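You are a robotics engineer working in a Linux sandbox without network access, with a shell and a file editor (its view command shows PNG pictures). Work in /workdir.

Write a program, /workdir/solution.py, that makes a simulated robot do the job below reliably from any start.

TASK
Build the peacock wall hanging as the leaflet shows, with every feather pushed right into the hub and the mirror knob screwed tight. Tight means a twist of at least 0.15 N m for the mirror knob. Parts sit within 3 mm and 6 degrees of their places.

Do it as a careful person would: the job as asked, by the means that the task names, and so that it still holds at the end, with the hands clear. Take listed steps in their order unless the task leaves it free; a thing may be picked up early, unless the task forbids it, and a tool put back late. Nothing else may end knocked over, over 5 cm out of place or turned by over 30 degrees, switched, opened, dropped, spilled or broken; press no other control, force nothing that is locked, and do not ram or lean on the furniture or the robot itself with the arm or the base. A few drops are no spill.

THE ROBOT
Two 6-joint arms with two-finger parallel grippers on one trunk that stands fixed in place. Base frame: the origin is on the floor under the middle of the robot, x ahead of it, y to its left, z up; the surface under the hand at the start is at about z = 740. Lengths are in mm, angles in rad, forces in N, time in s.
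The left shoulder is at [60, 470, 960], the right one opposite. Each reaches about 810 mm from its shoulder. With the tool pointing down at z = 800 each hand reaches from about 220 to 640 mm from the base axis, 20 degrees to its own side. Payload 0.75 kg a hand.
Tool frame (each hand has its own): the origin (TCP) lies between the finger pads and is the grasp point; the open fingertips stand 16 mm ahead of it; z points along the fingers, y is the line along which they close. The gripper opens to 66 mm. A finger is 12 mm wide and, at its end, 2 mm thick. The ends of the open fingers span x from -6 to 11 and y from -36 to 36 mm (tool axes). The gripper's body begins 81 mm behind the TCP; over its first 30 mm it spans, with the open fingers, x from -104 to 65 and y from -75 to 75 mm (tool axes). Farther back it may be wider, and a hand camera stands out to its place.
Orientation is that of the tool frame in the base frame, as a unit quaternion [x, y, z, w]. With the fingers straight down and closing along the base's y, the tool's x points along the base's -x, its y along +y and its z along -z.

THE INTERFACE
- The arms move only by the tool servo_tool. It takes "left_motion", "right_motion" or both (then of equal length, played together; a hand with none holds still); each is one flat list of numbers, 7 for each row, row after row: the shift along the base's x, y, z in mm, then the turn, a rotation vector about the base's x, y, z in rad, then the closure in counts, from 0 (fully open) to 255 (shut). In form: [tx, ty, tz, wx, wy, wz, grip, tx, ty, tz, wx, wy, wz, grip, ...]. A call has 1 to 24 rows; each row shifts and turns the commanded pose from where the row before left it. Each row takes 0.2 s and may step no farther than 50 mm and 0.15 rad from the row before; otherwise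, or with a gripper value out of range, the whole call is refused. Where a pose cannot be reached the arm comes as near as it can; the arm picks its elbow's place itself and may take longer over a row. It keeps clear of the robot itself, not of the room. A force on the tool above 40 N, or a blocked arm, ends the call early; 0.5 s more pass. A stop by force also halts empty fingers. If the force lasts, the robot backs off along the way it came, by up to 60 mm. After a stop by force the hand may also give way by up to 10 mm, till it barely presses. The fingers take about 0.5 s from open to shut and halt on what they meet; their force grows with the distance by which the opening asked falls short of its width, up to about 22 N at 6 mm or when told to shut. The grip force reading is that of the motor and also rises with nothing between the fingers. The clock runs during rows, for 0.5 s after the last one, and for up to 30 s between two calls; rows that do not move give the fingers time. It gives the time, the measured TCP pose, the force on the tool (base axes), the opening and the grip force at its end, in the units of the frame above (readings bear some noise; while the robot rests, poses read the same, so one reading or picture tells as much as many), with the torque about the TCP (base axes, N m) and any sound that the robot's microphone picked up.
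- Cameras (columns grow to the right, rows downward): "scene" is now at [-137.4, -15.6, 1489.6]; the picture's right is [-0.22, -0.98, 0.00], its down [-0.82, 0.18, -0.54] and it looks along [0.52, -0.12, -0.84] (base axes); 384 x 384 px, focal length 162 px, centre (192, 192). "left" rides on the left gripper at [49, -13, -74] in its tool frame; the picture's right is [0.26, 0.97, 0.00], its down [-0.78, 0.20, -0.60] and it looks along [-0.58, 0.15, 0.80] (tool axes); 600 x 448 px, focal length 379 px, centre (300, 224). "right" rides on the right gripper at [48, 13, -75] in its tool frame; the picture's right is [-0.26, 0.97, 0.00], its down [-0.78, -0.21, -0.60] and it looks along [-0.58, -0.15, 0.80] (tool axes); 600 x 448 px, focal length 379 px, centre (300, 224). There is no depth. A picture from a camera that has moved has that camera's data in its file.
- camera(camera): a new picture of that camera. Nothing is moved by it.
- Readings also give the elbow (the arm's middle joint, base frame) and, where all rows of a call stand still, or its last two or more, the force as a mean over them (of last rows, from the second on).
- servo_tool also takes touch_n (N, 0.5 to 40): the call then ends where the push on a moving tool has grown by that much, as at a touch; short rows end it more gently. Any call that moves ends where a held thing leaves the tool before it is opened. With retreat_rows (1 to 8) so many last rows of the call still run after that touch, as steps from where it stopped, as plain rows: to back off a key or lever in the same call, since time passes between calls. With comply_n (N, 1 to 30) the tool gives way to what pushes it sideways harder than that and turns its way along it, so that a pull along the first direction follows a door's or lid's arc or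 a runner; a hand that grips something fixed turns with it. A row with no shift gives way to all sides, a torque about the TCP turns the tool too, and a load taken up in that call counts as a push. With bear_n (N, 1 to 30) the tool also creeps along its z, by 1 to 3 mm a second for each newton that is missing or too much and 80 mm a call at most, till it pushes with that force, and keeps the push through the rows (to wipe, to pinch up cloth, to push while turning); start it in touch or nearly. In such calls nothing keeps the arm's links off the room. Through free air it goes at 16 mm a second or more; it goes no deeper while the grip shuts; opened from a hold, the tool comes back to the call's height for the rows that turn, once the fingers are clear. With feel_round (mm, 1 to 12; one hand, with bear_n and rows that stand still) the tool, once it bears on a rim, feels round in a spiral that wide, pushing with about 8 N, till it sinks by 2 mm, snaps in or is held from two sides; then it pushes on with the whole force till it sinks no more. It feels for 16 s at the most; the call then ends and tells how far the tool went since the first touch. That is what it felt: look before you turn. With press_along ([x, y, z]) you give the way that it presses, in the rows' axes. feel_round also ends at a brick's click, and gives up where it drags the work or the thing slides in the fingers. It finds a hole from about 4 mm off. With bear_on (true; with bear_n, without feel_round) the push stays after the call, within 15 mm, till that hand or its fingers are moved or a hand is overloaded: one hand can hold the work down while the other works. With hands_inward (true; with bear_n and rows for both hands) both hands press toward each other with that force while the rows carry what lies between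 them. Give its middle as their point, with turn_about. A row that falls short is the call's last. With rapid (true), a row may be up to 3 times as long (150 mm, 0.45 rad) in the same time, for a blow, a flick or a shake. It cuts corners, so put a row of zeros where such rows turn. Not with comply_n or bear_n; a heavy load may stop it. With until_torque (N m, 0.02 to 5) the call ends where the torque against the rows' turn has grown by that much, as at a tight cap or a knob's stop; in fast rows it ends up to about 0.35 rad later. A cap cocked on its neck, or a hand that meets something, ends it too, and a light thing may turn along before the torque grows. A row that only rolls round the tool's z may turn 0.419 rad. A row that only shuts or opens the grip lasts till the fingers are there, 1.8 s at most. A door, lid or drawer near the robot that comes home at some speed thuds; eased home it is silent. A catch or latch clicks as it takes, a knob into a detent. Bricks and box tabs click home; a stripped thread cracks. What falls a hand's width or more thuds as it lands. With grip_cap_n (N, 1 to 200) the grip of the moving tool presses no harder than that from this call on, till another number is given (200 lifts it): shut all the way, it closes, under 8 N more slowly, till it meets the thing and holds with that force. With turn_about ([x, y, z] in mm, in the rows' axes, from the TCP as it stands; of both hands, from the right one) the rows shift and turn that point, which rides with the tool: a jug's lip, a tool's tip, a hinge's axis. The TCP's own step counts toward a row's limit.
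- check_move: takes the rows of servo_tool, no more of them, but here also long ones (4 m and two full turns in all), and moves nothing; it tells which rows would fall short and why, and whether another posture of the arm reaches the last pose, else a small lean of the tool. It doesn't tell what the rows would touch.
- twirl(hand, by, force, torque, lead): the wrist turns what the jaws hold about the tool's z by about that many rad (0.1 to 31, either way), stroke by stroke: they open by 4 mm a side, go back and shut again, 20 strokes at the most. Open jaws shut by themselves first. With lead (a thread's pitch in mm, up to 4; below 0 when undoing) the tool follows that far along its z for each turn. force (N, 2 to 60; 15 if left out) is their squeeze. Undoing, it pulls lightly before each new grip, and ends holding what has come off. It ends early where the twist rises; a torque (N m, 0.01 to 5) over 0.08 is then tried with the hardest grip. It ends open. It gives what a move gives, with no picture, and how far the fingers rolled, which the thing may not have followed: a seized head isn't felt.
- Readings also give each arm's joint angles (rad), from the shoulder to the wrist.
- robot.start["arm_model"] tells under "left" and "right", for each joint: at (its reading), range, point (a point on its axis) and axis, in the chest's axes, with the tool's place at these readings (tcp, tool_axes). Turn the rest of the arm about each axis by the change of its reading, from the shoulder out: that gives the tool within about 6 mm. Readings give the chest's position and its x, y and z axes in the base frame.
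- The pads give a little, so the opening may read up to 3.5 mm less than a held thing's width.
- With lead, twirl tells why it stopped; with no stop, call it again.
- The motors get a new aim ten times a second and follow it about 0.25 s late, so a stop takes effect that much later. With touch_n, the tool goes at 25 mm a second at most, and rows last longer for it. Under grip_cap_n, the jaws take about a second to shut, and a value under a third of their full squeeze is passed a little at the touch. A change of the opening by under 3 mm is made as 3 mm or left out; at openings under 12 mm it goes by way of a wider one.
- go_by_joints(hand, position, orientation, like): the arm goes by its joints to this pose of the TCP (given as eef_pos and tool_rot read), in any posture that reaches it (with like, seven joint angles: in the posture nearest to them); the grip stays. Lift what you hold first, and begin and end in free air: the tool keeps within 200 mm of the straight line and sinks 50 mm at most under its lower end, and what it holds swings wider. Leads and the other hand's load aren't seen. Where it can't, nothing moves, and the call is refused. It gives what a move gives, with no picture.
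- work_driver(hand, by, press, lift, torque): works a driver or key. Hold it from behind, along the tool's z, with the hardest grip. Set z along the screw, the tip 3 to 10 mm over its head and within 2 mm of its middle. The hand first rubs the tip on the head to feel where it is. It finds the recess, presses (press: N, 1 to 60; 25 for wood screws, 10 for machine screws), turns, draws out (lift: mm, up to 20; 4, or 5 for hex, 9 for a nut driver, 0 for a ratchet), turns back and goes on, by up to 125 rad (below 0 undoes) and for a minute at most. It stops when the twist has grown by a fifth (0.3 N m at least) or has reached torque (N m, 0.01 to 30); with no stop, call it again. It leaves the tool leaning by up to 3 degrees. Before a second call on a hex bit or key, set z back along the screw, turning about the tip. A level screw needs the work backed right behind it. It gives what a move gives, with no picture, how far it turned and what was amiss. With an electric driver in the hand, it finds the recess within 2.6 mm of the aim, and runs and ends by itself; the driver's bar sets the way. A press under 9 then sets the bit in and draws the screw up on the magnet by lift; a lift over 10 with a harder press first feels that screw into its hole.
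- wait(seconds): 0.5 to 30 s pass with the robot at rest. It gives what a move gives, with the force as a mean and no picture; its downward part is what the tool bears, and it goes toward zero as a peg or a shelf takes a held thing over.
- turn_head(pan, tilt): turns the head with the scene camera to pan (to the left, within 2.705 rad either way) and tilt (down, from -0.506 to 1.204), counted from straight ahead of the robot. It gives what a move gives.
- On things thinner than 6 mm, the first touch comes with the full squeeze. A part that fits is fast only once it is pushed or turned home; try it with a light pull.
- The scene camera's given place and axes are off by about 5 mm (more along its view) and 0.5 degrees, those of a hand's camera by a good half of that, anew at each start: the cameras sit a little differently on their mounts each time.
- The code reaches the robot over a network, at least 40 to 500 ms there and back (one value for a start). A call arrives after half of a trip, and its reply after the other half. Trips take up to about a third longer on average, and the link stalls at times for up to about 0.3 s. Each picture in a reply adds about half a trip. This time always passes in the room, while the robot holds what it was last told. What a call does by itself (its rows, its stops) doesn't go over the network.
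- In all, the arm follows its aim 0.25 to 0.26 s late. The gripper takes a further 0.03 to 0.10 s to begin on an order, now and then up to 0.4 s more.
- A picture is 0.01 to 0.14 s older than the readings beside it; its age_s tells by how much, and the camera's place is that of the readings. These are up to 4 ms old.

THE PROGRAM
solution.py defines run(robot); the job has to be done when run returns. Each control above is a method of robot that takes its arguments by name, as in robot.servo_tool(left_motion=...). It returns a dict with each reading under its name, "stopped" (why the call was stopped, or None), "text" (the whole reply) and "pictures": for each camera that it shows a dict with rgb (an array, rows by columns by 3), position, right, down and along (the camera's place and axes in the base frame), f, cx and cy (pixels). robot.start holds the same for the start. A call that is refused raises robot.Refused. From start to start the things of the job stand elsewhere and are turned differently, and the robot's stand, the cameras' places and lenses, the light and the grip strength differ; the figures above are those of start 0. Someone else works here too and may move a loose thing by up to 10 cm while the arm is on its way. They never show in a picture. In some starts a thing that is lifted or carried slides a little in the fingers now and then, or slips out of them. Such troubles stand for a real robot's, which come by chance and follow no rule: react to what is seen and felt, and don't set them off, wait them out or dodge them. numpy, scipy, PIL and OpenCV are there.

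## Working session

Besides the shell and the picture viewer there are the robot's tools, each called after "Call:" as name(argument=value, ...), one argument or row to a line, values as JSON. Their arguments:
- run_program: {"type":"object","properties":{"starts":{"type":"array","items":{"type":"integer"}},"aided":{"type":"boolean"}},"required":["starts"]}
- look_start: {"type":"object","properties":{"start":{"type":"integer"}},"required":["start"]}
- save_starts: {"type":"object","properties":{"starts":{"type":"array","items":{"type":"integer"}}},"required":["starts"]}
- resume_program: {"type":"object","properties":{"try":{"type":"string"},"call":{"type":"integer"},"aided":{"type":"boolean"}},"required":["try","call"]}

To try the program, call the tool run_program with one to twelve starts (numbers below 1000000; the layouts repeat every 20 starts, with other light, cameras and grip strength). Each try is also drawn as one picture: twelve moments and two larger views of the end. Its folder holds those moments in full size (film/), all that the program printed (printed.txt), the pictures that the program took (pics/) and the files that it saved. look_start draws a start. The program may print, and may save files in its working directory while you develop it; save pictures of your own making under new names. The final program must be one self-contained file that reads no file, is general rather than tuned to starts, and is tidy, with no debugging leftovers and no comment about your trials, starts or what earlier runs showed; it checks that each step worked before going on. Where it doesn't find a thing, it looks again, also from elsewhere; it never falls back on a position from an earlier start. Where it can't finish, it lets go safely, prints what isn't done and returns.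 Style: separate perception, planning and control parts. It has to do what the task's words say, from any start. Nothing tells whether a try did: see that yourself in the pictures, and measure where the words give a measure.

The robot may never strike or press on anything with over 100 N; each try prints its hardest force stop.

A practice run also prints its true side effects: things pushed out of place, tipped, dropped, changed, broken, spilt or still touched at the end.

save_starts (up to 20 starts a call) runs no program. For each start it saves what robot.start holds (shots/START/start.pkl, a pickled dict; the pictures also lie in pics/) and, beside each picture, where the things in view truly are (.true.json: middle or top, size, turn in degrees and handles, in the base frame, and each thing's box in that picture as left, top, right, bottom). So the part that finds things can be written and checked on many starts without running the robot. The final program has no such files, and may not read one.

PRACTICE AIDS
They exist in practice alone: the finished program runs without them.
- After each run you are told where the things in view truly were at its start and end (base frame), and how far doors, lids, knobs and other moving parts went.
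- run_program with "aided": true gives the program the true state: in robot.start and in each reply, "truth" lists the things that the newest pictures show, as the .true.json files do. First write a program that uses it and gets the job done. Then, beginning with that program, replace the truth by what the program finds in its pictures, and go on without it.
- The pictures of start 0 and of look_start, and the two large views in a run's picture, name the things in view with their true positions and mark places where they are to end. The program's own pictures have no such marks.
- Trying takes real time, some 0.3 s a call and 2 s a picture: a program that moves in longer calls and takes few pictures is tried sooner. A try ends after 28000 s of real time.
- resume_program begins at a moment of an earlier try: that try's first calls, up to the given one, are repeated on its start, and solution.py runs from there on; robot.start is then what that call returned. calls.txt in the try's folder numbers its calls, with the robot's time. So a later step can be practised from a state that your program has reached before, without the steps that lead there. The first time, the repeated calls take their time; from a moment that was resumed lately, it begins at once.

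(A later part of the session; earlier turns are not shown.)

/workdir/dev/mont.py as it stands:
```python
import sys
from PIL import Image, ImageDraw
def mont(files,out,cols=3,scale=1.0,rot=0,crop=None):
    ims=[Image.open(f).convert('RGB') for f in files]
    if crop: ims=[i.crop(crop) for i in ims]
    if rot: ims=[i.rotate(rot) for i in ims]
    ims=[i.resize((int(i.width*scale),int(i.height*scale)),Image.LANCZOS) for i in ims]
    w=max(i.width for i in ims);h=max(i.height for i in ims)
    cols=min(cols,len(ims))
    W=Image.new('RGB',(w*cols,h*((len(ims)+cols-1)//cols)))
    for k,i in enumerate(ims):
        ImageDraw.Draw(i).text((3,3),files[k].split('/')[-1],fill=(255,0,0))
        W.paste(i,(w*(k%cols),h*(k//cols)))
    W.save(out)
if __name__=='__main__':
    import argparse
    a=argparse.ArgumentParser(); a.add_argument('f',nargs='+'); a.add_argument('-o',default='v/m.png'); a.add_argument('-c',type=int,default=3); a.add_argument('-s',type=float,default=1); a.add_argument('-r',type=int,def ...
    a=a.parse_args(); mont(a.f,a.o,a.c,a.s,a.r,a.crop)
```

```bash
cd /workdir && cat src/50_control.py
```

```text
# ======================================================================================
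# Control
# ======================================================================================

class Setback(Exception):
    """A step has not worked out; the job then looks again and plans anew."""


class Arm:
    """One arm. Its soft joints sag and stick, so every aim leads the wanted angles by that much."""
    STIFFNESS = np.array([80.0, 100.0, 120.0, 30.0, 30.0, 17.0]) * 1000

    def __init__(self, robot, side):
        self.robot, self.side, self.linkage = robot, side, Linkage(robot.start, side)
        self.offsets = np.zeros(6)
        self.asked = 66
        self.note(robot.start)
        self.way, self.trim = np.zeros(6), np.zeros(6)
        self.drift()

    def note(self, reply):
        self.reply = reply
        self.opening = reply[self.side + "_gripper_width"]
        read = pose(reply[self.side + "_eef_pos"], Rotation.from_quat(reply[self.side + "_tool_rot"]).as_matrix())
        self.joints, solved = joints_of(reply[self.side + "_joint angles"]), self.linkage.solve(read)
        if solved is not None and np.abs(solved - self.joints).max() < 0.02:
            self.joints = (self.joints + solved) / 2

    def call(self, control, **arguments):
        try:
            self.note(control(**arguments))
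        except self.robot.Refused as refusal:
            self.drift()
            raise Setback(f"a move was refused: {refusal}") from refusal

    def drift(self):
        """After a move that ended early, the robot aims at about where the arm stands."""
        self.aim, self.command, self.adrift = self.joints, self.linkage.forward(self.joints), True

    @property
    def tool(self):
        """Where the tool truly is."""
        return self.linkage.forward(self.joints + self.offsets)

    @property
    def twist(self):
        """The torque in N m with which the tool is turned clockwise, as seen from above."""
        return self.reply[self.side + "_wrist_torque"][2]

    def reaches(self, tool, margin=0.006):
        joints = self.linkage.solve(tool)
        return joints is not None and self.linkage.slack(joints - self.offsets) > margin

    def joints_for(self, tool):
        if not self.reaches(tool, 0.0):
            raise Setback("a pose is out of reach")
        return self.linkage.solve(tool) - self.offsets

    def lead(self, joints, way):
        """How far an aim has to lie beyond the joints for them to go on moving that way."""
        reach = norm((self.linkage.chain(joints)[1][3] - self.linkage.shoulder)[:2]) / 100
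        sag = np.array([0, 2.8 - 4.9 * reach, -4.4 - 1.15 * reach, 0, 0, 0])
        play = np.array([4.0, 1.4 + 2.5 * reach, 7.5, 2.7, 2.0, 4.0])
        return (sag + way * play) / 1000

    def strain(self, joints, force):
        """How far an aim has to lie beyond the joints for the tool to bear with a force."""
        return 0 if force is None else self.linkage.jacobian(joints + self.offsets)[:3].T @ force / self.STIFFNESS

    def anchor(self):
        """Makes sure of where the robot is aiming, after something else than rows has moved it."""
        aim = self.joints + self.lead(self.joints, 0)
        tool = self.linkage.forward(aim)
        self.call(self.robot.go_by_joints, hand=self.side, position=tool[:3, 3].tolist(),
                  orientation=Rotation.from_matrix(tool[:3, :3]).as_quat().tolist(), like=np.insert(aim, 2, 0).tolist())
        self.aim, self.command, self.way, self.adrift = aim, tool, np.zeros(6), False

    def rows_to(self, aim):
        """The rows from the present aim to a new one, in the steps that the robot resolves."""
        for count in range(1, 200):
            tools = [self.linkage.forward(joints) for joints in np.linspace(self.aim, aim, count + 1)]
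            steps = [step_between(a, b) for a, b in zip(tools, tools[1:])]
            if all(norm(step[:3]) < 48 and norm(step[3:]) < 0.145 for step in steps) and (
                    np.abs(aim - self.aim).max() < 0.3 * count):
                break
        self.aim, rows = aim, []
        for tool in tools[1:]:
            step = step_between(self.command, tool)
            step = np.r_[step[:3].round(1), step[3:].round(4)]
            self.command = stepped(self.command, step)
            rows.append([*step, round(255 * (1 - self.asked / 66))])
        return rows

    def send(self, aims):
        rows = [row for aim in aims for row in self.rows_to(aim)]
        for first in range(0, len(rows), 24):
            self.call(self.robot.servo_tool, **{self.side + "_motion": np.ravel(rows[first:first + 24]).tolist()})
            if self.reply["stopped"] or "out of reach" in self.reply["text"]:
                log("STOP", self.reply["text"].split("\n")[-1])  # DBG
                self.drift()
                raise Setback(self.reply["stopped"] or "the arm fell short")

    def follow(self, path, force=None, learn=False):
        """Runs through joint angles; with a force, the tool bears that way while it does."""
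        aims, last = [], self.joints
        for joints in path:
            self.way = np.where(np.abs(joints - last) > 0.0004, np.sign(joints - last), self.way)
            aims.append(joints + self.lead(joints, self.way) + self.trim + self.strain(joints, force))
            last = joints
        self.send(aims + aims[-1:])
        if learn:
            self.trim += 0.25 * np.clip(path[-1] - self.joints, -0.006, 0.006)

    def glide(self, *tools, speed=10.0, **options):
        """Straight moves of the tool from pose to pose, by speed mm a row."""
        path = []
        for start, end in zip((self.tool, *tools), tools):
            step = step_between(start, end)
            count = int(np.ceil(max(norm(step[:3]), 200 * norm(step[3:]), 0.1) / speed))
            path += [self.joints_for(stepped(start, step * (i + 1) / count)) for i in range(count)]
        if np.abs(np.diff([self.joints, *path], axis=0)).max() > 0.5:
            raise Setback("the wrist would have to swing round")
        self.follow(path, **options)

    def roll(self, by):
        """Turns the tool about its own axis, while all other joints keep still."""
        self.send([self.aim + np.r_[np.zeros(5), self.linkage.sense * by]] * 2)

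    def rest(self):
        """Takes all strain off the joints."""
        self.way = np.zeros(6)
        self.send([self.joints + self.lead(self.joints, 0) + self.trim])

    def set_opening(self, opening):
        """The fingers go to this opening during the next move."""
        self.asked = np.clip(opening, 0, 66)

    def grip(self, opening):
        self.set_opening(opening)
        self.send([self.aim] * 4)


class Hand:
    """What one arm does with things. load is the part that it holds, at the pose held in the tool frame."""
    TIP_DIP = 0.045
    SQUEEZE = 6.5
    HOLDING_FORCE = 6.0
    NUDGING_FORCE = 1.5
    DRAG_LAG = 7.0
    KNOB_TWIST = 0.3
    LEAST_TWIST = 0.18
    KNOB_OPENING = 43

    def __init__(self, arm, bench, planner):
        self.arm, self.bench, self.planner, self.vision = arm, bench, planner, bench.vision
        self.load = self.held = self.grasp = None
        self.engaged = self.parked = False

    def within_reach(self, tool):
        nearer = self.planner.drawn_in(self.arm, tool)
        if nearer is None:
            raise Setback("a pose is out of reach")
        return nearer

    def rise(self, height=TRAVEL_Z):
        """Straight up, and inward where the arm is too short for that."""
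        arm, tool = self.arm, self.arm.tool
        if tool[2, 3] < height - 5:
            stops = [self.planner.drawn_in(arm, raised(tool, by)) for by in np.linspace(0, height - tool[2, 3], 4)[1:]]
            if stops[0] is not None:
                arm.glide(*[stop for stop in stops if stop is not None], speed=12)
        if arm.adrift:
            arm.anchor()

    def run_along(self, path):
        if path is None:
            raise Setback("there is no way to a pose")
        if path:
            before = [self.arm.joints, *path][-2]
            run_in = (path[-1] - before) * min(0.5, 0.06 / np.abs(path[-1] - before).max())
            self.parked = False
            self.arm.follow([*path[:-1], path[-1] - run_in, path[-1]])

    def travel(self, tool):
        self.rise()
        self.run_along(self.planner.route(self.arm, tool, hand_points(66)))

    def lift(self):
        """A feather whose stem is in the hub or under the body is drawn out first."""
        place = self.whereabouts()
        if "feather" in self.load.shape.name and place[2, 3] < 6 and place[:2, 0] @ place[:2, 3] > 0:
            if by := way_out(self.bench.board.shape, place, 5):
                self.arm.glide(self.tool_for(place @ flat(by, 0)), speed=3)
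        self.rise(self.arm.tool[2, 3] + 26)
        if not self.load.tumbled:
            self.sight_load()

    def carry(self, tool):
        """Brings the part in the fingers over a pose of the tool."""
        points = np.r_[hand_points(round(self.grasp.width)), apply(self.held, self.load.shape.corners)]
        goal = self.within_reach(raised(tool, max(20, TRAVEL_Z - tool[2, 3])))
        self.run_along(self.planner.carrying_route(self.arm, goal, points))

    def park(self):
        if not self.parked:
            self.travel(self.planner.parking(self.arm))
            self.parked = True

    def look_from(self, tool):
        self.arm.set_opening(66)
        self.travel(tool)
        return self.vision.shoot(self.arm)

    def hover(self, tool):
        """Goes to where the camera has a good look before the tool comes down to a pose."""
        self.travel(self.within_reach(raised(tool, max(LOOK_HEIGHT, TRAVEL_Z - tool[2, 3]))))

    def take(self, move):
        """Comes down from above a thing and shuts the fingers on it."""
        arm, thing, before = self.arm, move.thing, move.tool
        arm.glide(self.within_reach(shifted(raised(before, 40), before[:3, 0] * (8, 8, 0))), learn=True)
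        if not thing.tumbled:
            thing.stirred(1.5, 0.02)
            if not self.vision.follow(self.vision.shoot(arm), thing) or norm((move.tool - before)[:3, 3]) > 7:
                raise Setback(f"the {thing.shape.name} is not where it was")
        arm.set_opening(move.opening)
        way = thing.place[:3, :3] @ move.grasp.way
        arm.glide(shifted(move.tool, way * (16 + 10 * thing.tumbled)), speed=6, learn=True)
        arm.glide(move.tool, speed=3)
        log("  down", st(step_between(move.tool, arm.tool)), move.opening)  # DBG
        if arm.tool[2, 3] > move.tool[2, 3] + 3:
            thing.stirred()
            raise Setback(f"the fingers did not get round the {thing.shape.name}")
        self.grasp = move.grasp
        self.held = inverse(move.grasp.squared) if thing.tumbled else inverse(arm.tool) @ thing.place
        arm.grip(move.grasp.width - self.SQUEEZE)
        thing.stirred()
        log("  grip", arm.opening, move.grasp.width)  # DBG
        if not self.pinches() or arm.opening > move.grasp.width + 1.2 + 4 * thing.tumbled:
            raise Setback(f"the fingers missed the {thing.shape.name}")
        if thing is not self.bench.board:
            self.load = thing
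            self.bench.forget(thing)

    def let_go(self, by=10):
        arm = self.arm
        arm.rest()
        arm.grip(arm.opening + by)
        part = self.unload()
        if part and part.tumbled:
            arm.glide(self.within_reach(arm.tool @ pose(-25 * UP)), speed=4)
        self.rise(max(TRAVEL_Z, arm.tool[2, 3] + 40))

    def unload(self):
        """Notes where the part has left the fingers, and returns it."""
        part, self.load, self.engaged = self.load, None, False
        if part:
            self.bench.last_seen[part.shape] = apply(self.arm.tool @ self.held, part.shape.centre)
        return part

    def pinches(self):
        return self.arm.opening > self.arm.asked + 1.5

    def holds(self):
        return self.load is not None and self.pinches()

    def sight_load(self):
        """Takes a picture and measures how the part sits in the fingers."""
        if not self.holds():
            raise Setback(f"the {self.load.shape.name} has slipped out")
        picture, shape = self.vision.shoot(self.arm), self.load.shape
        self.bench.hide_behind_board(picture)
        fit = self.vision.in_hand(picture, shape, self.held)
        log("    in hand", fit.matched, fit.expected, st(step_between(self.held, self.vision.mounts[self.arm] @ fit.frame)), self.arm.opening)  # DBG
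        if fit.convinces(0.35):
            self.held = self.vision.mounts[self.arm] @ fit.frame
        elif self.grasp.final:
            raise Setback(f"the {shape.name} does not show in the fingers")
        picture.solids = self.load.solids(inverse(self.vision.mounts[self.arm]) @ self.held)
        return picture

    def sight(self, touched=False):
        """Measures the part and the board, and returns the part's pose in the board's frame."""
        board = self.bench.board
        board.stirred(*((3.0, 0.04) if touched else (0.7, 0.006)))
        before = board.place  # DBG
        picture = self.sight_load()
        if not self.vision.follow(picture, board, roam=120) and self.bench.in_view(picture, board) > 60:
            if not self.engaged:
                self.rise(TRAVEL_Z + 60)
            if not self.vision.follow(self.sight_load(), board, roam=140):
                raise Setback("the board does not show")
        place = self.whereabouts()
        log("  sight", desc(inverse(self.aimed.place) @ place), "board moved", st(step_between(before, board.place)), *sounds(self.arm))  # DBG
        return place

    def whereabouts(self):
        """The pose of the part in the fingers, in the board's frame."""
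        return inverse(self.bench.board.place) @ self.arm.tool @ self.held

    def tool_for(self, place):
        """The tool's pose that puts the part at a place in the board's frame; it leans if the wrist needs that."""
        tool = self.bench.board.place @ place @ inverse(self.held)
        axis = np.cross(UP, heading(self.arm.linkage.polar(tool[:3, 3])[0]))
        leaning = (turning_about(apply(tool, FINGERTIP), rot(axis * lean * side)) @ tool
                   for lean, side in product((0, 0.02, 0.04, 0.07, 0.11, 0.16), (-1, 1)))
        return next(filter(self.arm.reaches, leaning), tool)

    def enter(self, seat, gate):
        """Brings the part past the slot's mouth or a pin's top."""
        arm, distance = self.arm, seat.gates[gate]
        if seat.slides:
            ready = seat.before(stand_off(self.bench.board.shape, seat), 8, self.TIP_DIP)
            way = [seat.before(distance + 5, -1, self.TIP_DIP), seat.before(distance - 9, -1, self.TIP_DIP)]
        else:
            ready, way = seat.before(distance + 5.5), [seat.before(distance - 5)]
        bias = np.zeros(3)
        for attempt in range(8 if seat.slides else 5):
            if attempt and seat.slides:
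                arm.glide(self.tool_for(way[0]), speed=4)
            arm.glide(self.tool_for(ready), speed=5, learn=not attempt and not gate)
            self.engaged = gate > 0
            self.sight(touched=attempt > 0)
            self.engaged = True
            arm.glide(*(self.tool_for(shifted(place, -bias)) for place in way), speed=2)
            place = self.sight(touched=True)
            aside = seat.aside(place, gate) * (gate == 0)
            if not seat.has_taken(place, gate) and (not seat.slides or seat.miss(place)[0] < distance - 0.7):
                self.feel_way_in(seat, gate, way[-1], aside)
                place = self.sight(touched=True)
            if seat.has_taken(place, gate):
                return
            bias = np.clip(bias + 0.6 * aside, -4, 4)
            log("RETRY enter", seat.shape.name)  # DBG
        self.engaged = gate > 0
        raise Setback(f"the {seat.shape.name} does not go in")

    def feel_way_in(self, seat, gate, place, aside):
        """Aims at a place past the gate in ever wider circles until the part is in; on one pin already, it swings."""
        for angles in np.arange(16 if seat.slides else 44).reshape(-1, 4) * np.pi / 4:
            places = []
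            for angle, radius in zip(angles, (1 + angles / 9) / (1 + gate)):
                turn = turning_about(np.r_[STUD, 0], rot_z(gate * radius * np.sin(angle / 2) / 40))
                places.append(shifted(place @ turn, (heading(angle) - 0.6 * aside / max(norm(aside), 1)) * radius))
            self.arm.glide(*map(self.tool_for, places), speed=6)
            log("    feel %.1f" % radius, desc(inverse(seat.place) @ self.whereabouts()))  # DBG
            if seat.has_taken(self.whereabouts(), gate):
                return

    def press_home(self, seat):
        arm = self.arm
        inward = -(self.bench.board.place @ seat.place)[:3, :3] @ seat.entry
        if seat.slides:
            arm.glide(self.tool_for(seat.before(4, 0, 0.01)), speed=2)
        for force in (2, 3, 4.5, 6) if seat.slides else (2, 5):
            arm.glide(self.tool_for(seat.before(-1)), speed=1.5, force=inward * force)
            if seat.miss(self.sight(touched=True))[0] < (0.7 if seat.slides else 2.5):
                return
            log("RETRY press", seat.shape.name)  # DBG

    def mount(self, seat):
        """Sets the part in the fingers into its seat and lets go of it."""
        self.aimed = seat  # DBG
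        place = self.whereabouts()
        self.engaged = seat.has_taken(place)
        if self.engaged:
            place = self.sight(touched=True)
        else:
            self.lift()
            lined_up = seat.before(stand_off(self.bench.board.shape, seat))
            for _ in range(3):
                self.carry(self.tool_for(lined_up))
                place = self.sight()
                if norm((place - lined_up)[:2, 3]) < 15:
                    break
            if self.planner.seat_effort(self.arm, inverse(self.held), seat, self.bench.board.place, 0.01) == np.inf:
                raise Setback("the seat is out of reach with this grasp")
        for gate in range(len(seat.gates)):
            if not seat.has_taken(place, gate):
                self.enter(seat, gate)
        if seat is not KNOB_SEAT:
            self.press_home(seat)
        self.let_go()

    def bear_on(self, tool, force):
        """Comes down on something with shut fingers."""
        arm = self.arm
        arm.set_opening(0)
        self.travel(self.within_reach(raised(tool, 70)))
        arm.glide(raised(tool, 10), learn=True)
        arm.glide(raised(tool, -2), speed=2, force=-UP * force)
        log("  holding", desc(tool), st(step_between(tool, arm.tool)), arm.reply[arm.side + "_ft_force"])  # DBG

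    def nudge(self, move):
        """Pushes a part along its ground."""
        self.planner.misses.append(apply(move.tool, FINGERTIP))
        self.bear_on(move.tool, self.NUDGING_FORCE)
        move.thing.put(move.place, (10, 10, 1.5, 0.3))
        self.arm.glide(raised(move.tool, -2), speed=3, force=-UP * self.NUDGING_FORCE)
        self.rise()

    def screw(self):
        """Turns the knob down, stroke by stroke, until it resists enough; tells whether it did.

        A free knob is gripped on the wrist's axis so as not to shake the board, a snug one in the pads' middle.
        """
        twists, peaks, snug = [], [], False
        self.arm.set_opening(self.KNOB_OPENING)
        self.travel(self.planner.over_knob(self.arm, self.bench.board.place, 20))
        for _ in range(16):
            down = self.grip_knob(FINGERTIP[0] * snug) < 2.8
            peak, resisted = self.stroke(0.15 if down else 0.6, twists)
            self.arm.rest()
            self.arm.grip(self.KNOB_OPENING)
            snug = down and (resisted or peak > 0.12)
            peaks.append(peak * down)
            if peaks[-1] > self.KNOB_TWIST or sum(peak > self.LEAST_TWIST for peak in peaks) > 2:
                return True
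            back = self.planner.over_knob(self.arm, self.bench.board.place, 20)
            self.arm.follow([self.arm.joints_for(tool) for tool in (raised(self.arm.tool, 6), back)])
        return False

    def grip_knob(self, off_axis):
        """Comes down on the knob on the stud and grips it hard; returns its height over home."""
        arm, board = self.arm, self.bench.board
        picture = self.vision.shoot(arm)
        board.stirred()
        before = board.place  # DBG
        if not self.vision.follow(picture, board, roam=100):
            raise Setback("the board does not show")
        place = self.bench.check(picture, KNOB_SEAT)
        log("  knob", place is not None and desc(inverse(KNOB_SEAT.place) @ place), "board moved", st(step_between(before, board.place)))  # DBG
        height, tool = 0.0 if place is None else KNOB_SEAT.miss(place)[0], self.planner.over_knob(arm, board.place, 20)
        if norm((tool - arm.tool)[:2, 3]) > 10:
            raise Setback("the board has moved")
        arm.glide(raised(tool, max(height, 2.5) - 20) @ flat(-off_axis, 0), speed=2)
        log("  knob at", apply(inverse(arm.tool) @ board.place, np.r_[STUD, 40]).round(1))  # DBG
        arm.grip(2 * (KNOB_RADIUS - self.SQUEEZE))
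        log("  knob at", apply(inverse(arm.tool) @ board.place, np.r_[STUD, 40]).round(1))  # DBG
        if not self.pinches():
            raise Setback("the knob is not on the stud")
        return height

    def stroke(self, step, twists):
        """Turns the knob; returns the most by which the twist rose over a free knob's, and whether it resisted."""
        arm, peak, start, opening = self.arm, 0.0, self.arm.tool, self.arm.opening
        arm.rest()
        for _ in range(round(2 * STROKE / step)):
            arm.roll(step)
            twists.append(arm.twist)
            rise = arm.twist - np.median(twists)
            peak = max(peak, rise)
            log("    roll %.2f twist %.2f" % ((_ + 1) * step, twists[-1]), arm.reply[arm.side + "_ft_force"], arm.opening, st(step_between(start, arm.tool)), *sounds(arm))  # DBG
            slipping = peak > 0.15 and rise < peak - 0.1 or arm.opening < opening - 2
            if peak > self.KNOB_TWIST or slipping or norm((arm.tool - start)[:2, 3]) > 10:
                return peak, True
        return peak, False

    def put_down(self, place):
        arm, part = self.arm, self.load
        self.lift()
        tool = place @ self.grasp.release
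        self.carry(tool)
        if not part.tumbled:
            self.sight_load()
            levelled = place @ inverse(self.held)
            if not part.shape.round and self.planner.effort(arm, levelled, 0.02) < np.inf:
                tool = levelled
            tool = raised(tool, place[2, 3] + 0.5 - apply(tool @ self.held, part.shape.rim)[:, 2].min())
        arm.glide(raised(tool, 14), learn=True)
        arm.glide(tool, speed=3)
        lying = arm.tool @ self.held
        log("  release", desc(lying), st(step_between(tool, arm.tool)))  # DBG
        self.let_go(66 if part.tumbled and abs(self.held[1, 2]) < 0.5 else 10)
        if not part.tumbled:
            self.bench.loose.append(part.put(flat(*lying[:2, 3], place[2, 3], yaw_of(lying)), (4, 4, 1.5, 0.1)))

    def drag(self, place):
        """Draws the board along the table; the arm gives under the pull, so it aims a little farther."""
        shift, start = (place - self.bench.board.place)[:3, 3] * (1, 1, 0), self.arm.tool
        try:
            self.arm.glide(self.within_reach(shifted(start, shift + unit(shift) * self.DRAG_LAG)), speed=4)
        finally:
            for thing in self.bench.board_and_riders():
                thing.put(shifted(thing.place, (self.arm.tool - start)[:3, 3] * (1, 1, 0)), (10, 10, 0.5, 0.2))
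        self.let_go(14)

    def set_aside(self):
        """Puts the part in the fingers down on the nearest free place."""
        self.grasp = copy(self.grasp)
        self.grasp.final = False
        for place in self.planner.free_places(self.load, self.arm.tool[:3, 3]):
            if self.planner.room_to_let_go(self.arm, self.load, self.grasp, place):
                return self.put_down(place)

    def recover(self):
        """After a setback, leaves the hand empty and clear of everything."""
        for attempt in range(4):
            try:
                if self.holds() and not self.engaged and attempt < 2:
                    self.set_aside()
                if self.pinches():
                    self.let_go()
                self.unload()
                return self.rise()
            except Exception as setback:
                if not isinstance(setback, Setback): log("PRINT CRASH", _trace())  # DBG
                print("Setback:", setback)
```

```bash
cd /workdir && cat src/60_job.py
```

```text
# ======================================================================================
# The job
# ======================================================================================

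class Job:
    SETBACKS = 4
    TOLERANCE = 2.0
    SIDES = (0.0, 1.3, -1.3)

    def __init__(self, robot):
        self.robot = robot
        arms = [Arm(robot, side) for side in ("left", "right")]
        self.vision = Vision(robot, arms)
        self.bench = Bench(self.vision)
        self.planner = Planner(self.bench, arms)
        self.hands = {arm: Hand(arm, self.bench, self.planner) for arm in arms}
        self.active, self.tight = None, False
        self.drags, self.setbacks, self.searches = 8, 0, 0
        self.refits, self.fumbles, self.unfound = Counter(), Counter(), Counter()

    def use(self, arm):
        """The hand of an arm, with the other one out of its way."""
        self.other(self.hands[arm]).park()
        self.active = self.hands[arm]
        return self.active

    def other(self, hand):
        return next(other for other in self.hands.values() if other is not hand)

    def look_at(self, point, height, turn=0.0, arms=None, slantwise=False):
        """A picture of a point on the table, or None if no hand can get one."""
        for arm in arms or self.planner.nearest_arms(point):
            tool = self.planner.viewpoint(arm, point, height, turn, slantwise)
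            if tool is not None:
                return self.use(arm).look_from(tool)
        return None

    def overview(self):
        """A picture of the whole table, with the hands out of the way."""
        for hand in self.hands.values():
            hand.park()
        return Picture(self.robot.camera(camera="scene")["pictures"]["scene"])

    def survey(self):
        for arm, hand in self.hands.items():
            hand.rise()
            self.vision.shoot(arm)
            hand.park()
        for pan, tilt in ((0, 0.91), (0, 0.75), (0.25, 1.0), (-0.25, 1.0)):
            self.robot.turn_head(pan=pan, tilt=tilt)
            if self.bench.survey(self.overview()):
                return
        raise Setback("the board, the trays and the leaflet do not all show")

    def find_board(self, arm=None, turn=0.0):
        """A picture of the board, whose place is then known."""
        board = self.bench.board
        for height, more in ((150, 0), (230, 0), (230, 1), (300, -1)):
            picture = self.look_at(board.place[:3, 3], height, turn + more, arm and [arm])
            if picture and self.vision.follow(picture, board, roam=140):
                return picture
        raise Setback("the board does not show")

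    def calibrate(self, arm):
        """Views of the board from three sides tell how far the joints' readings are off."""
        for turn in self.SIDES:
            self.find_board(arm, turn)
            log("cal", arm.side, arm.offsets * 1e3, desc(self.bench.board.place))  # DBG

    def open_seats(self, seats=SEATS):
        return [seat for seat in seats if seat not in self.bench.filled]

    def missing(self):
        """How many parts of each shape the open seats need beyond those that are known."""
        return Counter(seat.shape for seat in self.open_seats()) - Counter(part.shape for part in self.bench.loose)

    def scan(self, point, height=210, turn=0.0):
        picture = self.look_at(point, height, turn)
        if picture:
            self.bench.observe(picture, point, 190)
        return picture

    def examine(self, shape, point):
        """Looks at a point slantwise from three sides, for a part that may lie any way up."""
        bench, part = self.bench, None
        for _ in range(3):
            pictures = (self.look_at(point, 95, turn + 0.3 * np.sin(self.searches), slantwise=True)
                        for turn in (0.0, 2.0, -2.0))
            views = [bench.clues(picture, shape) for picture in pictures if picture]
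            part = bench.make_out(views, shape, point) if views else None
            if part is None or norm((part.middle - point)[:2]) < 30:
                break
            point = part.middle
        if part:
            bench.loose.append(part if self.fumbles[shape] > 1 else bench.settled(part))

    def search(self):
        """Looks for the missing parts where they were last, and from there outward over the table."""
        bench = self.bench
        self.searches += 1
        if any(self.fumbles[shape] > 1 for shape in self.missing()):
            bench.resurvey(self.overview())
        tracked = [shape for shape in self.missing() if shape in bench.last_seen and self.fumbles[shape] % 4 < 3]
        for shape in tracked:
            self.examine(shape, bench.last_seen[shape])
        for height, turn in ((210, 0.0), (170, 1.2 * (-1) ** self.searches)):
            points = [np.array(point) for point in product((300, 490, 680), range(-600, 601, 200), [TABLE_Z])]
            while points and self.missing():
                shape = next(iter(self.missing()))
                hint = np.mean([part.middle for part in bench.parts(shape)] or [bench.board.middle], 0)
                points.sort(key=lambda point: norm((point - bench.last_seen.get(shape, hint))[:2]))
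                point = points.pop(0)
                picture = self.scan(point, height, turn)
                if picture and shape in self.missing() and (turn or shape in tracked):
                    spots, area = bench.traces([bench.clues(picture, shape)], point, 130, (10,))
                    log("    traces", shape.name, round(area), spots[:1].round())  # DBG
                    if area > 90:
                        self.examine(shape, np.median(spots, 0))
        self.unfound = self.missing()

    def review(self, seat, picture):
        """Tells whether a picture shows a seat's part; if that is not home, it counts as loose again."""
        bench = self.bench
        place = bench.check(picture, seat)
        if place is None:
            return False
        log("  review", SEATS.index(seat), seat.shape.name, desc(inverse(seat.place) @ place), "error %.1f" % seat.error(place))  # DBG
        allowed = min(self.TOLERANCE + 0.4 * self.refits[seat], 3.0)
        cocked = place[2, 2] < np.cos(9 * DEG)
        bench.mark(seat, seat.has_taken(place) and not cocked if seat is KNOB_SEAT else seat.error(place) < allowed)
        if seat not in bench.filled:
            log("RETRY refit", seat.shape.name)  # DBG
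            self.refits[seat] += 1
            place = bench.board.place @ place
            part = Tumbled(seat.shape, place) if cocked else bench.thing(seat.shape.name, place, (2, 2, 1, 0.05))
            bench.loose.append(part)
        return True

    def inspect(self, seats, picture=None):
        """Looks at seats, from other sides if need be; one whose part does not show counts as open."""
        board, unseen, views = self.bench.board, list(seats), Counter()
        while unseen:
            board.stirred()
            if picture and self.vision.follow(picture, board, roam=100):
                unseen = [seat for seat in unseen if not self.review(seat, picture)]
            if unseen and views[unseen[0]] == len(self.SIDES):
                self.bench.mark(unseen.pop(0), False)
            if unseen:
                spot = apply(board.place @ unseen[0].place, unseen[0].shape.middle)
                picture = self.look_at((spot + board.place[:3, 3]) / 2, 140, self.SIDES[views[unseen[0]]])
                views[unseen[0]] += 1

    def confirm(self, seat):
        self.active.arm.grip(66)
        self.inspect([seat], self.vision.shoot(self.active.arm))

    def plan(self, seats):
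        """The board is drawn into reach while it is bare, for feathers shake loose on the way."""
        bench, planner = self.bench, self.planner
        for part in bench.loose:
            if part.tumbled and (move := planner.righting_move(part)):
                return move
        parts = [part for part in bench.loose if not part.tumbled and any(part.shape is seat.shape for seat in seats)]
        if not parts:
            return None
        move = planner.board_move(SEATS) if self.drags and not bench.filled else None
        self.drags = self.drags - 1 if move else 0
        if move is None and planner.overhang() > 22:
            move = planner.board_move(seats)
        return move or planner.next_move(parts, seats) or planner.board_move(seats, parts)

    def approach(self, move):
        """Looks at a thing from above; returns the move as it is best in the light of that, or None."""
        hand = self.use(move.arm)
        hand.arm.set_opening(66)
        hand.hover(move.tool)
        if move.thing.tumbled:
            return move
        picture, before = self.vision.shoot(hand.arm), move.tool
        if move.thing is self.bench.board:
            move.thing.stirred()
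            seen = self.vision.follow(picture, move.thing, roam=140)
            return move if seen and norm((move.tool - before)[:3, 3]) < 10 else None
        self.bench.observe(picture, move.thing.middle, 130)
        if move.thing not in self.bench.loose or norm(step_between(before, move.tool) * (1, 1, 1, 99, 99, 99)) > 15:
            return None
        if move.nudges:
            return move
        picks = [pick for pick in self.planner.picks(move.thing, [move.grasp]) if pick.arm is move.arm]
        if not picks or picks[0].cost > move.cost + 1:
            return None
        move.opening = picks[0].opening
        return move

    def carry_out(self, move):
        hand = self.active
        if move.nudges:
            return hand.nudge(move)
        hand.take(move)
        if move.thing is self.bench.board:
            hand.drag(move.place)
            hand.arm.grip(66)
            if not self.vision.follow(self.vision.shoot(hand.arm), move.thing, roam=60):
                self.find_board()
            log("  dragged", desc(move.thing.place))  # DBG
        elif move.seat is None:
            hand.put_down(move.place)
        else:
            hand.mount(move.seat)
            self.confirm(move.seat)

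    def advance(self, seats):
        """Makes one move toward filling the seats, once every part is accounted for."""
        if self.missing() - self.unfound:
            self.search()
        self.unfound &= self.missing()
        move = self.plan(seats)
        if move is None:
            self.look_again(seats)
            seats = self.open_seats(seats)
            move = self.plan(seats)
        if seats:
            self.attempt(move)

    def look_again(self, seats):
        """With no move in sight, doubts where the board and the parts for the seats are."""
        self.find_board()
        for part in self.bench.loose:
            if seat := self.bench.seat_of(part):
                self.bench.forget(part)
                self.inspect([seat])
            elif part.tumbled or any(part.shape is seat.shape for seat in seats):
                self.distrust(part)
        self.search()

    def distrust(self, part):
        """The part will be looked for anew."""
        self.fumbles[part.shape] += 1
        self.bench.forget(part)

    def attempt(self, move):
        if move is None:
            raise Setback("nothing in reach would help")
        log("MOVE", move.arm.side, move.thing.shape.name, desc(move.thing.place), gd(move.grasp), "cost %.1f" % move.cost, "seat %d" % SEATS.index(move.seat) if move.seat else desc(move.place), "TUMBLED" * move.thing.tumbled)  # DBG
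        try:
            if self.approach(move):
                self.carry_out(move)
                self.fumbles[move.thing.shape] = 0
            else:
                self.planner.failures[move.thing, move.arm, move.grasp] += 0.3
                self.fumbles[move.thing.shape] += move.thing not in self.bench.loose
                log("RETRY approach")  # DBG
        except Setback as setback:
            print("Setback:", setback)
            self.planner.failures[move.thing, move.arm, move.grasp] += 1.5
            self.take_stock(move)

    def take_stock(self, move):
        """After a move has failed, empties the hand and finds out what has become of the thing."""
        at_seat, left_lying = self.active.engaged, move.thing in self.bench.loose
        self.active.recover()
        if at_seat:
            self.confirm(move.seat)
        elif left_lying:
            self.planner.misses += [apply(move.tool, FINGERTIP)] * move.thing.tumbled
            self.distrust(move.thing)

    def fill(self, step):
        """Carries out one step of the leaflet, and puts right what shifts meanwhile."""
        seats = [seat for seat in SEATS if seat in step or seat.slides and SEATS.index(seat) < SEATS.index(step[0])]
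        for _ in range(14 + 5 * len(step)):
            if not self.open_seats(seats):
                self.inspect(seats)
            if not self.open_seats(seats):
                return
            self.advance(next(filter(None, map(self.open_seats, LEAFLET_STEPS.values()))))
        raise Setback("a step of the leaflet does not come to an end")

    def tighten(self):
        """One hand holds the board down while the other one screws the knob tight."""
        self.fill([KNOB_SEAT])
        while (plan := self.planner.knob_plan(self.bench.board.place)) is None:
            self.attempt(self.planner.board_move([KNOB_SEAT]))
        turner = self.hands[plan[0]]
        self.use(self.other(turner).arm).bear_on(plan[1], Hand.HOLDING_FORCE)
        self.active = turner
        self.tight = turner.screw()
        turner.rise(turner.arm.tool[2, 3] + 50)
        self.other(turner).park()
        if not self.tight:
            raise Setback("the knob does not get tight")

    def persist(self, action, *arguments):
        """Carries out an action, and begins it again after a setback."""
        while True:
            try:
                return action(*arguments)
            except Exception as setback:
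                if not isinstance(setback, Setback): log("PRINT CRASH", _trace())  # DBG
                self.setbacks += 1
                if self.setbacks > self.SETBACKS:
                    raise Setback(setback) from setback
                print("Setback:", setback)
                self.empty_hands()

    def empty_hands(self):
        for hand in self.hands.values():
            hand.recover()

    def prepare(self):
        self.persist(self.survey)
        surveyed = self.bench.board.middle
        for arm in self.hands:
            self.persist(self.calibrate, arm)
        self.bench.realign((surveyed - self.bench.board.middle) * (1, 1, 0))
        for tray, x in product(self.bench.trays[::-1], (-75, 75)):
            self.persist(self.scan, apply(tray.place, (x, 0, 0)))
        self.persist(self.search)

    def build(self):
        for step in LEAFLET_STEPS.values():
            self.persist(self.fill, step)
        self.persist(self.tighten)
        self.persist(self.fill, [KNOB_SEAT])

    def withdraw(self):
        self.empty_hands()
        for hand in self.hands.values():
            try:
                hand.park()
            except Exception as setback:
                print("Setback:", setback)

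    def report(self):
        undone = [title for title, seats in LEAFLET_STEPS.items() if self.open_seats(seats)]
        undone += ["tightening the knob"] * (not self.tight)
        print(f"Not done: {', '.join(undone)}." if undone else "The peacock is built, and its knob is tight.")


def run(robot):
    job = Job(robot)
    try:
        job.prepare()
        job.build()
    except Setback as setback:
        print("Giving up:", setback)
    job.withdraw()
    job.report()
```

```bash
cd /workdir && ls runs/045_start3330 runs/045_start3330/film; wc -l runs/045_start3330/calls.txt; tail -150 runs/045_start3330/calls.txt | cut -c1-220
```

```text
runs/045_start3330:
calls.txt
film
film.png
pics
printed.txt
solution.py

runs/045_start3330/film:
00_0s.png
01_55s.png
02_111s.png
03_178s.png
04_279s.png
05_443s.png
06_720s.png
07_890s.png
08_1099s.png
09_1362s.png
10_1677s.png
11_1995s.png
933 runs/045_start3330/calls.txt
784 1663.8 s servo_tool
785 1665.5 s servo_tool
786 1667.1 s servo_tool
787 1668.7 s servo_tool
788 1670.2 s servo_tool
789 1671.9 s servo_tool
790 1673.5 s servo_tool
791 1675.0 s servo_tool
792 1676.6 s servo_tool
793 1678.2 s servo_tool
794 1679.5 s servo_tool
795 1681.5 s servo_tool
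796 1687.4 s servo_tool
797 1691.6 s servo_tool
798 1692.1 s camera
799 1696.2 s servo_tool
800 1698.2 s servo_tool
801 1699.5 s servo_tool
802 1701.0 s servo_tool
803 1702.6 s servo_tool
804 1704.2 s servo_tool
805 1705.9 s servo_tool
806 1707.6 s servo_tool
807 1709.2 s servo_tool
808 1710.8 s servo_tool
809 1712.0 s servo_tool
810 1714.0 s servo_tool
811 1717.1 s servo_tool
812 1717.5 s camera
813 1721.4 s servo_tool
814 1723.5 s servo_tool
815 1724.7 s servo_tool
816 1726.2 s servo_tool
817 1727.8 s servo_tool
818 1729.4 s servo_tool
819 1731.0 s servo_tool
820 1732.6 s servo_tool
821 1734.4 s servo_tool
822 1736.0 s servo_tool
823 1738.0 s servo_tool
824 1739.8 s servo_tool
825 1741.0 s go_by_joints
826 1743.5 s servo_tool
827 1747.5 s servo_tool
828 1751.2 s servo_tool
829 1751.8 s camera
830 1754.6 s servo_tool
831 1755.1 s camera
832 1759.4 s servo_tool
833 1763.4 s servo_tool
834 1766.5 s servo_tool
835 1771.4 s servo_tool
836 1775.4 s servo_tool
837 1775.9 s camera
838 1779.6 s servo_tool
839 1781.5 s servo_tool
840 1782.8 s servo_tool
841 1784.4 s servo_tool
842 1786.0 s servo_tool
843 1787.6 s servo_tool
844 1789.2 s servo_tool
845 1790.8 s servo_tool
846 1792.3 s servo_tool
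847 1794.9 s servo_tool
848 1796.7 s servo_tool
849 1798.0 s go_by_joints
850 1800.3 s servo_tool
851 1804.3 s servo_tool
852 1808.1 s servo_tool
853 1808.6 s camera
854 1811.8 s servo_tool
855 1812.2 s camera
856 1816.4 s servo_tool
857 1820.4 s servo_tool
858 1823.4 s servo_tool
859 1828.8 s servo_tool
860 1832.8 s servo_tool
861 1833.4 s camera
862 1837.0 s servo_tool
863 1838.9 s servo_tool
864 1840.2 s servo_tool
865 1841.9 s servo_tool
866 1843.5 s servo_tool
867 1845.1 s servo_tool
868 1846.6 s servo_tool
869 1848.2 s servo_tool
870 1849.8 s servo_tool
871 1851.0 s servo_tool
872 1853.0 s servo_tool
873 1855.8 s servo_tool
874 1856.2 s camera
875 1860.1 s servo_tool
876 1862.1 s servo_tool
877 1863.3 s servo_tool
878 1864.9 s servo_tool
879 1866.6 s servo_tool
880 1868.3 s servo_tool
881 1869.9 s servo_tool
882 1871.5 s servo_tool
883 1873.0 s servo_tool
884 1874.7 s servo_tool
885 1876.2 s servo_tool
886 1878.0 s servo_tool
887 1879.2 s go_by_joints
888 1881.8 s servo_tool
889 1885.7 s servo_tool
890 1889.3 s servo_tool
891 1889.7 s camera
892 1892.9 s servo_tool
893 1893.3 s camera
894 1897.7 s servo_tool
895 1901.8 s servo_tool
896 1904.8 s servo_tool
897 1910.5 s servo_tool
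898 1914.3 s servo_tool
899 1914.8 s camera
900 1918.4 s servo_tool
901 1920.4 s servo_tool
902 1921.6 s servo_tool
903 1923.2 s servo_tool
904 1924.8 s servo_tool
905 1926.4 s servo_tool
906 1927.9 s servo_tool
907 1929.6 s servo_tool
908 1931.2 s servo_tool
909 1932.5 s servo_tool
910 1934.3 s servo_tool
911 1935.5 s go_by_joints
912 1938.1 s servo_tool
913 1942.1 s servo_tool
914 1945.9 s servo_tool
915 1946.4 s camera
916 1949.5 s servo_tool
917 1949.9 s camera
918 1954.1 s servo_tool
919 1958.1 s servo_tool
920 1961.2 s servo_tool
921 1966.9 s servo_tool
922 1970.9 s servo_tool
923 1971.3 s camera
924 1975.0 s servo_tool
925 1977.0 s servo_tool
926 1978.2 s servo_tool
927 1979.9 s servo_tool
928 1981.7 s servo_tool
929 1983.5 s servo_tool
930 1984.7 s go_by_joints
931 1987.3 s servo_tool
932 1991.0 s servo_tool
933 1995.0 s servo_tool
```

```bash
cd /workdir && ls runs/045_start3330/pics | tail -30; cat resume.sh; cat build.sh; cat exp/dbg.py; cat dev/pic.py
```

```text
862_left.json
862_left.png
876_left.json
876_left.png
893_left.json
893_left.png
895_left.json
895_left.png
902_left.json
902_left.png
918_left.json
918_left.png
920_left.json
920_left.png
926_left.json
926_left.png
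939_left.json
939_left.png
957_left.json
957_left.png
959_left.json
959_left.png
965_left.json
965_left.png
981_left.json
981_left.png
983_left.json
983_left.png
990_left.json
990_left.png
#!/bin/bash
# resume.sh RUN CALL [exp file]
cd /workdir
echo "STATE = '$(cat runs/$1/state_$2.bin)'" > /tmp/state.py
./build.sh "/tmp/state.py $3"
#!/bin/bash
cd /workdir
if [ "$1" = final ]; then cat src/*.py | grep -v '# DBG$' > solution.py; else cat src/*.py exp/am.py $1 exp/dbg.py > solution.py; fi
python3 -m py_compile solution.py && rm -rf __pycache__


import pickle, io, zlib, base64, time as _time
np.set_printoptions(precision=1, suppress=True, linewidth=190)
_LOG = []
_CALLS = [0, 0]
def log(*a):
    _LOG.append("%4d/%03d " % tuple(_CALLS) + " ".join(str(x) for x in a))
_print = print
def print(*a):
    log("PRINT", *a)
def desc(T): return '[%.1f %.1f %.1f | %.1f %.1f %.1f]' % (*T[:3, 3], *(rotvec(T) / DEG))
def st(v): return '[%.1f %.1f %.1f | %.1f %.1f %.1f]' % (*v[:3], *(v[3:] / DEG))
def gd(g): return 'w%.0f lean(%.0f %.0f)' % (g.width, *np.degrees(np.arcsin(g.frame[:2, 2])))
def sounds(a): return [l for l in a.reply['text'].split('\n') if any(w in l for w in ('sound', 'click', 'thud', 'heard', 'microphone', 'crack'))]
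class _Spy:
    def __init__(self, robot): self.r = robot; self.start = robot.start; self.Refused = robot.Refused; self.truth = None
    def __getattr__(self, name):
        def call(**k):
            if _CALLS[0] > globals().get("MAX_CALLS", 1800): raise KeyboardInterrupt
            reply = getattr(self.r, name)(**k); _CALLS[0] += 1
            if name == "camera": _CALLS[1] += 1
            if reply.get("truth") and name == "camera": _TRUTH[_CALLS[1]] = reply["truth"]
            return reply
        return call
_TRUTH = {}
_FOUND = []
def _trace():
    import traceback; return "\n".join(l for l in traceback.format_exc().split("\n") if "^^" not in l)[-330:]
def _names(robot):
    d = {"robot": robot}
    d.update({"c:" + k: v for k, v in globals().items() if isinstance(v, type) and v.__module__ == Job.__module__})
    d.update({"s:" + k: v for k, v in SHAPES.items()})
    d.update({"t:%d" % i: v for i, v in enumerate(SEATS)})
    d.update({"g:%s:%d" % (k, i): g for k, v in GRASPS.items() for i, g in enumerate(v)})
    return d
def _dump(job):
    ids = {id(v): k for k, v in _names(job.robot).items()}
    class P(pickle.Pickler):
        def persistent_id(self, o):
            if isinstance(o, Shape) and id(o) not in ids: return "s:board"
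            if isinstance(o, np.ndarray) and o.ndim == 3: return "none"
            return ids.get(id(o))
    f = io.BytesIO(); P(f).dump((job, _CALLS)); open("state_%d.bin" % _CALLS[0], "wb").write(base64.b64encode(zlib.compress(f.getvalue())))
def _load(text, robot):
    names = _names(robot)
    class U(pickle.Unpickler):
        def persistent_load(self, k): return names.get(k)
    job, calls = U(io.BytesIO(zlib.decompress(base64.b64decode(text)))).load()
    _CALLS[0] = calls[0]
    job.bench.mark(None, False)
    return job
_SHOTS = {}
_shoot = Vision.shoot
def _sh(self, arm):
    p = _shoot(self, arm); job = _JOB[0]; b = job.bench; h = job.hands[arm]
    _SHOTS[_CALLS[1]] = dict(call=_CALLS[0], side=arm.side, joints=p.joints, opening=arm.opening, camera=self.camera(p), mount=self.mounts[arm], offsets=arm.offsets,
        board=b.board and b.board.place, filled=[SEATS.index(s) for s in b.filled], load=h.load and h.load.shape.name, held=h.held, loose=[(t.shape.name, t.place) for t in b.loose], trays=[t.place for t in b.trays], leaflet=b.leaflet and b.leaflet.place)
    return p
Vision.shoot = _sh
_JOB = [None]
_init = Job.__init__
def _in(self, robot): _JOB[0] = self; _init(self, robot)
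Job.__init__ = _in
_advance = Job.advance
def _adv(self, seats):
    _dump(self); _advance(self, seats)
Job.advance = _adv
_run = run
def run(robot):
    robot.start.setdefault('arm_model', AM)
    t0, c0 = _time.time(), _time.process_time()
    try:
        if "STATE" in globals():
            job = _JOB[0] = _load(STATE, _Spy(robot))
            try: globals().get("resumed", Job.build)(job)
            except Setback as e: print("Giving up:", e)
            if "resumed" not in globals(): job.withdraw(); job.report()
        else:
            _run(_Spy(robot))
    except KeyboardInterrupt: log("PRINT too many calls")
    except Exception:
        import traceback; log("PRINT CRASH", "\n".join(l for l in traceback.format_exc().split("\n") if "^^" not in l)[-330:])
    open("log.txt", "w").write("\n".join(_LOG) + "\n")
    pickle.dump((_TRUTH, _SHOTS), open("truth.pkl", "wb")); pickle.dump(_FOUND, open("found.pkl", "wb"))
    from collections import Counter
    _print("\n".join(l.replace("PRINT ", "").replace("Setback: ", "")[:75] if "CRASH" not in l else l for l in _LOG if "PRINT" in l)[-700:])
    _print(dict(Counter(l.split("RETRY ")[1] for l in _LOG if "RETRY" in l)), "moves", sum("MOVE" in l for l in _LOG), _CALLS, "real %.0f cpu %.0f" % (_time.time() - t0, _time.process_time() - c0))
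import sys,glob,re
sys.path.insert(0,'dev')
from mont import mont
def files(run):
    f=[x for x in glob.glob(f'runs/{run}/pics/*.png') if not x.split('/')[-1].startswith('000_')]
    return sorted(f,key=lambda x:int(re.match(r'\d+',x.split('/')[-1])[0]))
if __name__=='__main__':
    f=files(sys.argv[1]); n=[int(a) for a in sys.argv[2].split(',')]
    mont([f[i-1] for i in n],'v/m.png',int(sys.argv[3]) if len(sys.argv)>3 else 3,float(sys.argv[4]) if len(sys.argv)>4 else .75)
```

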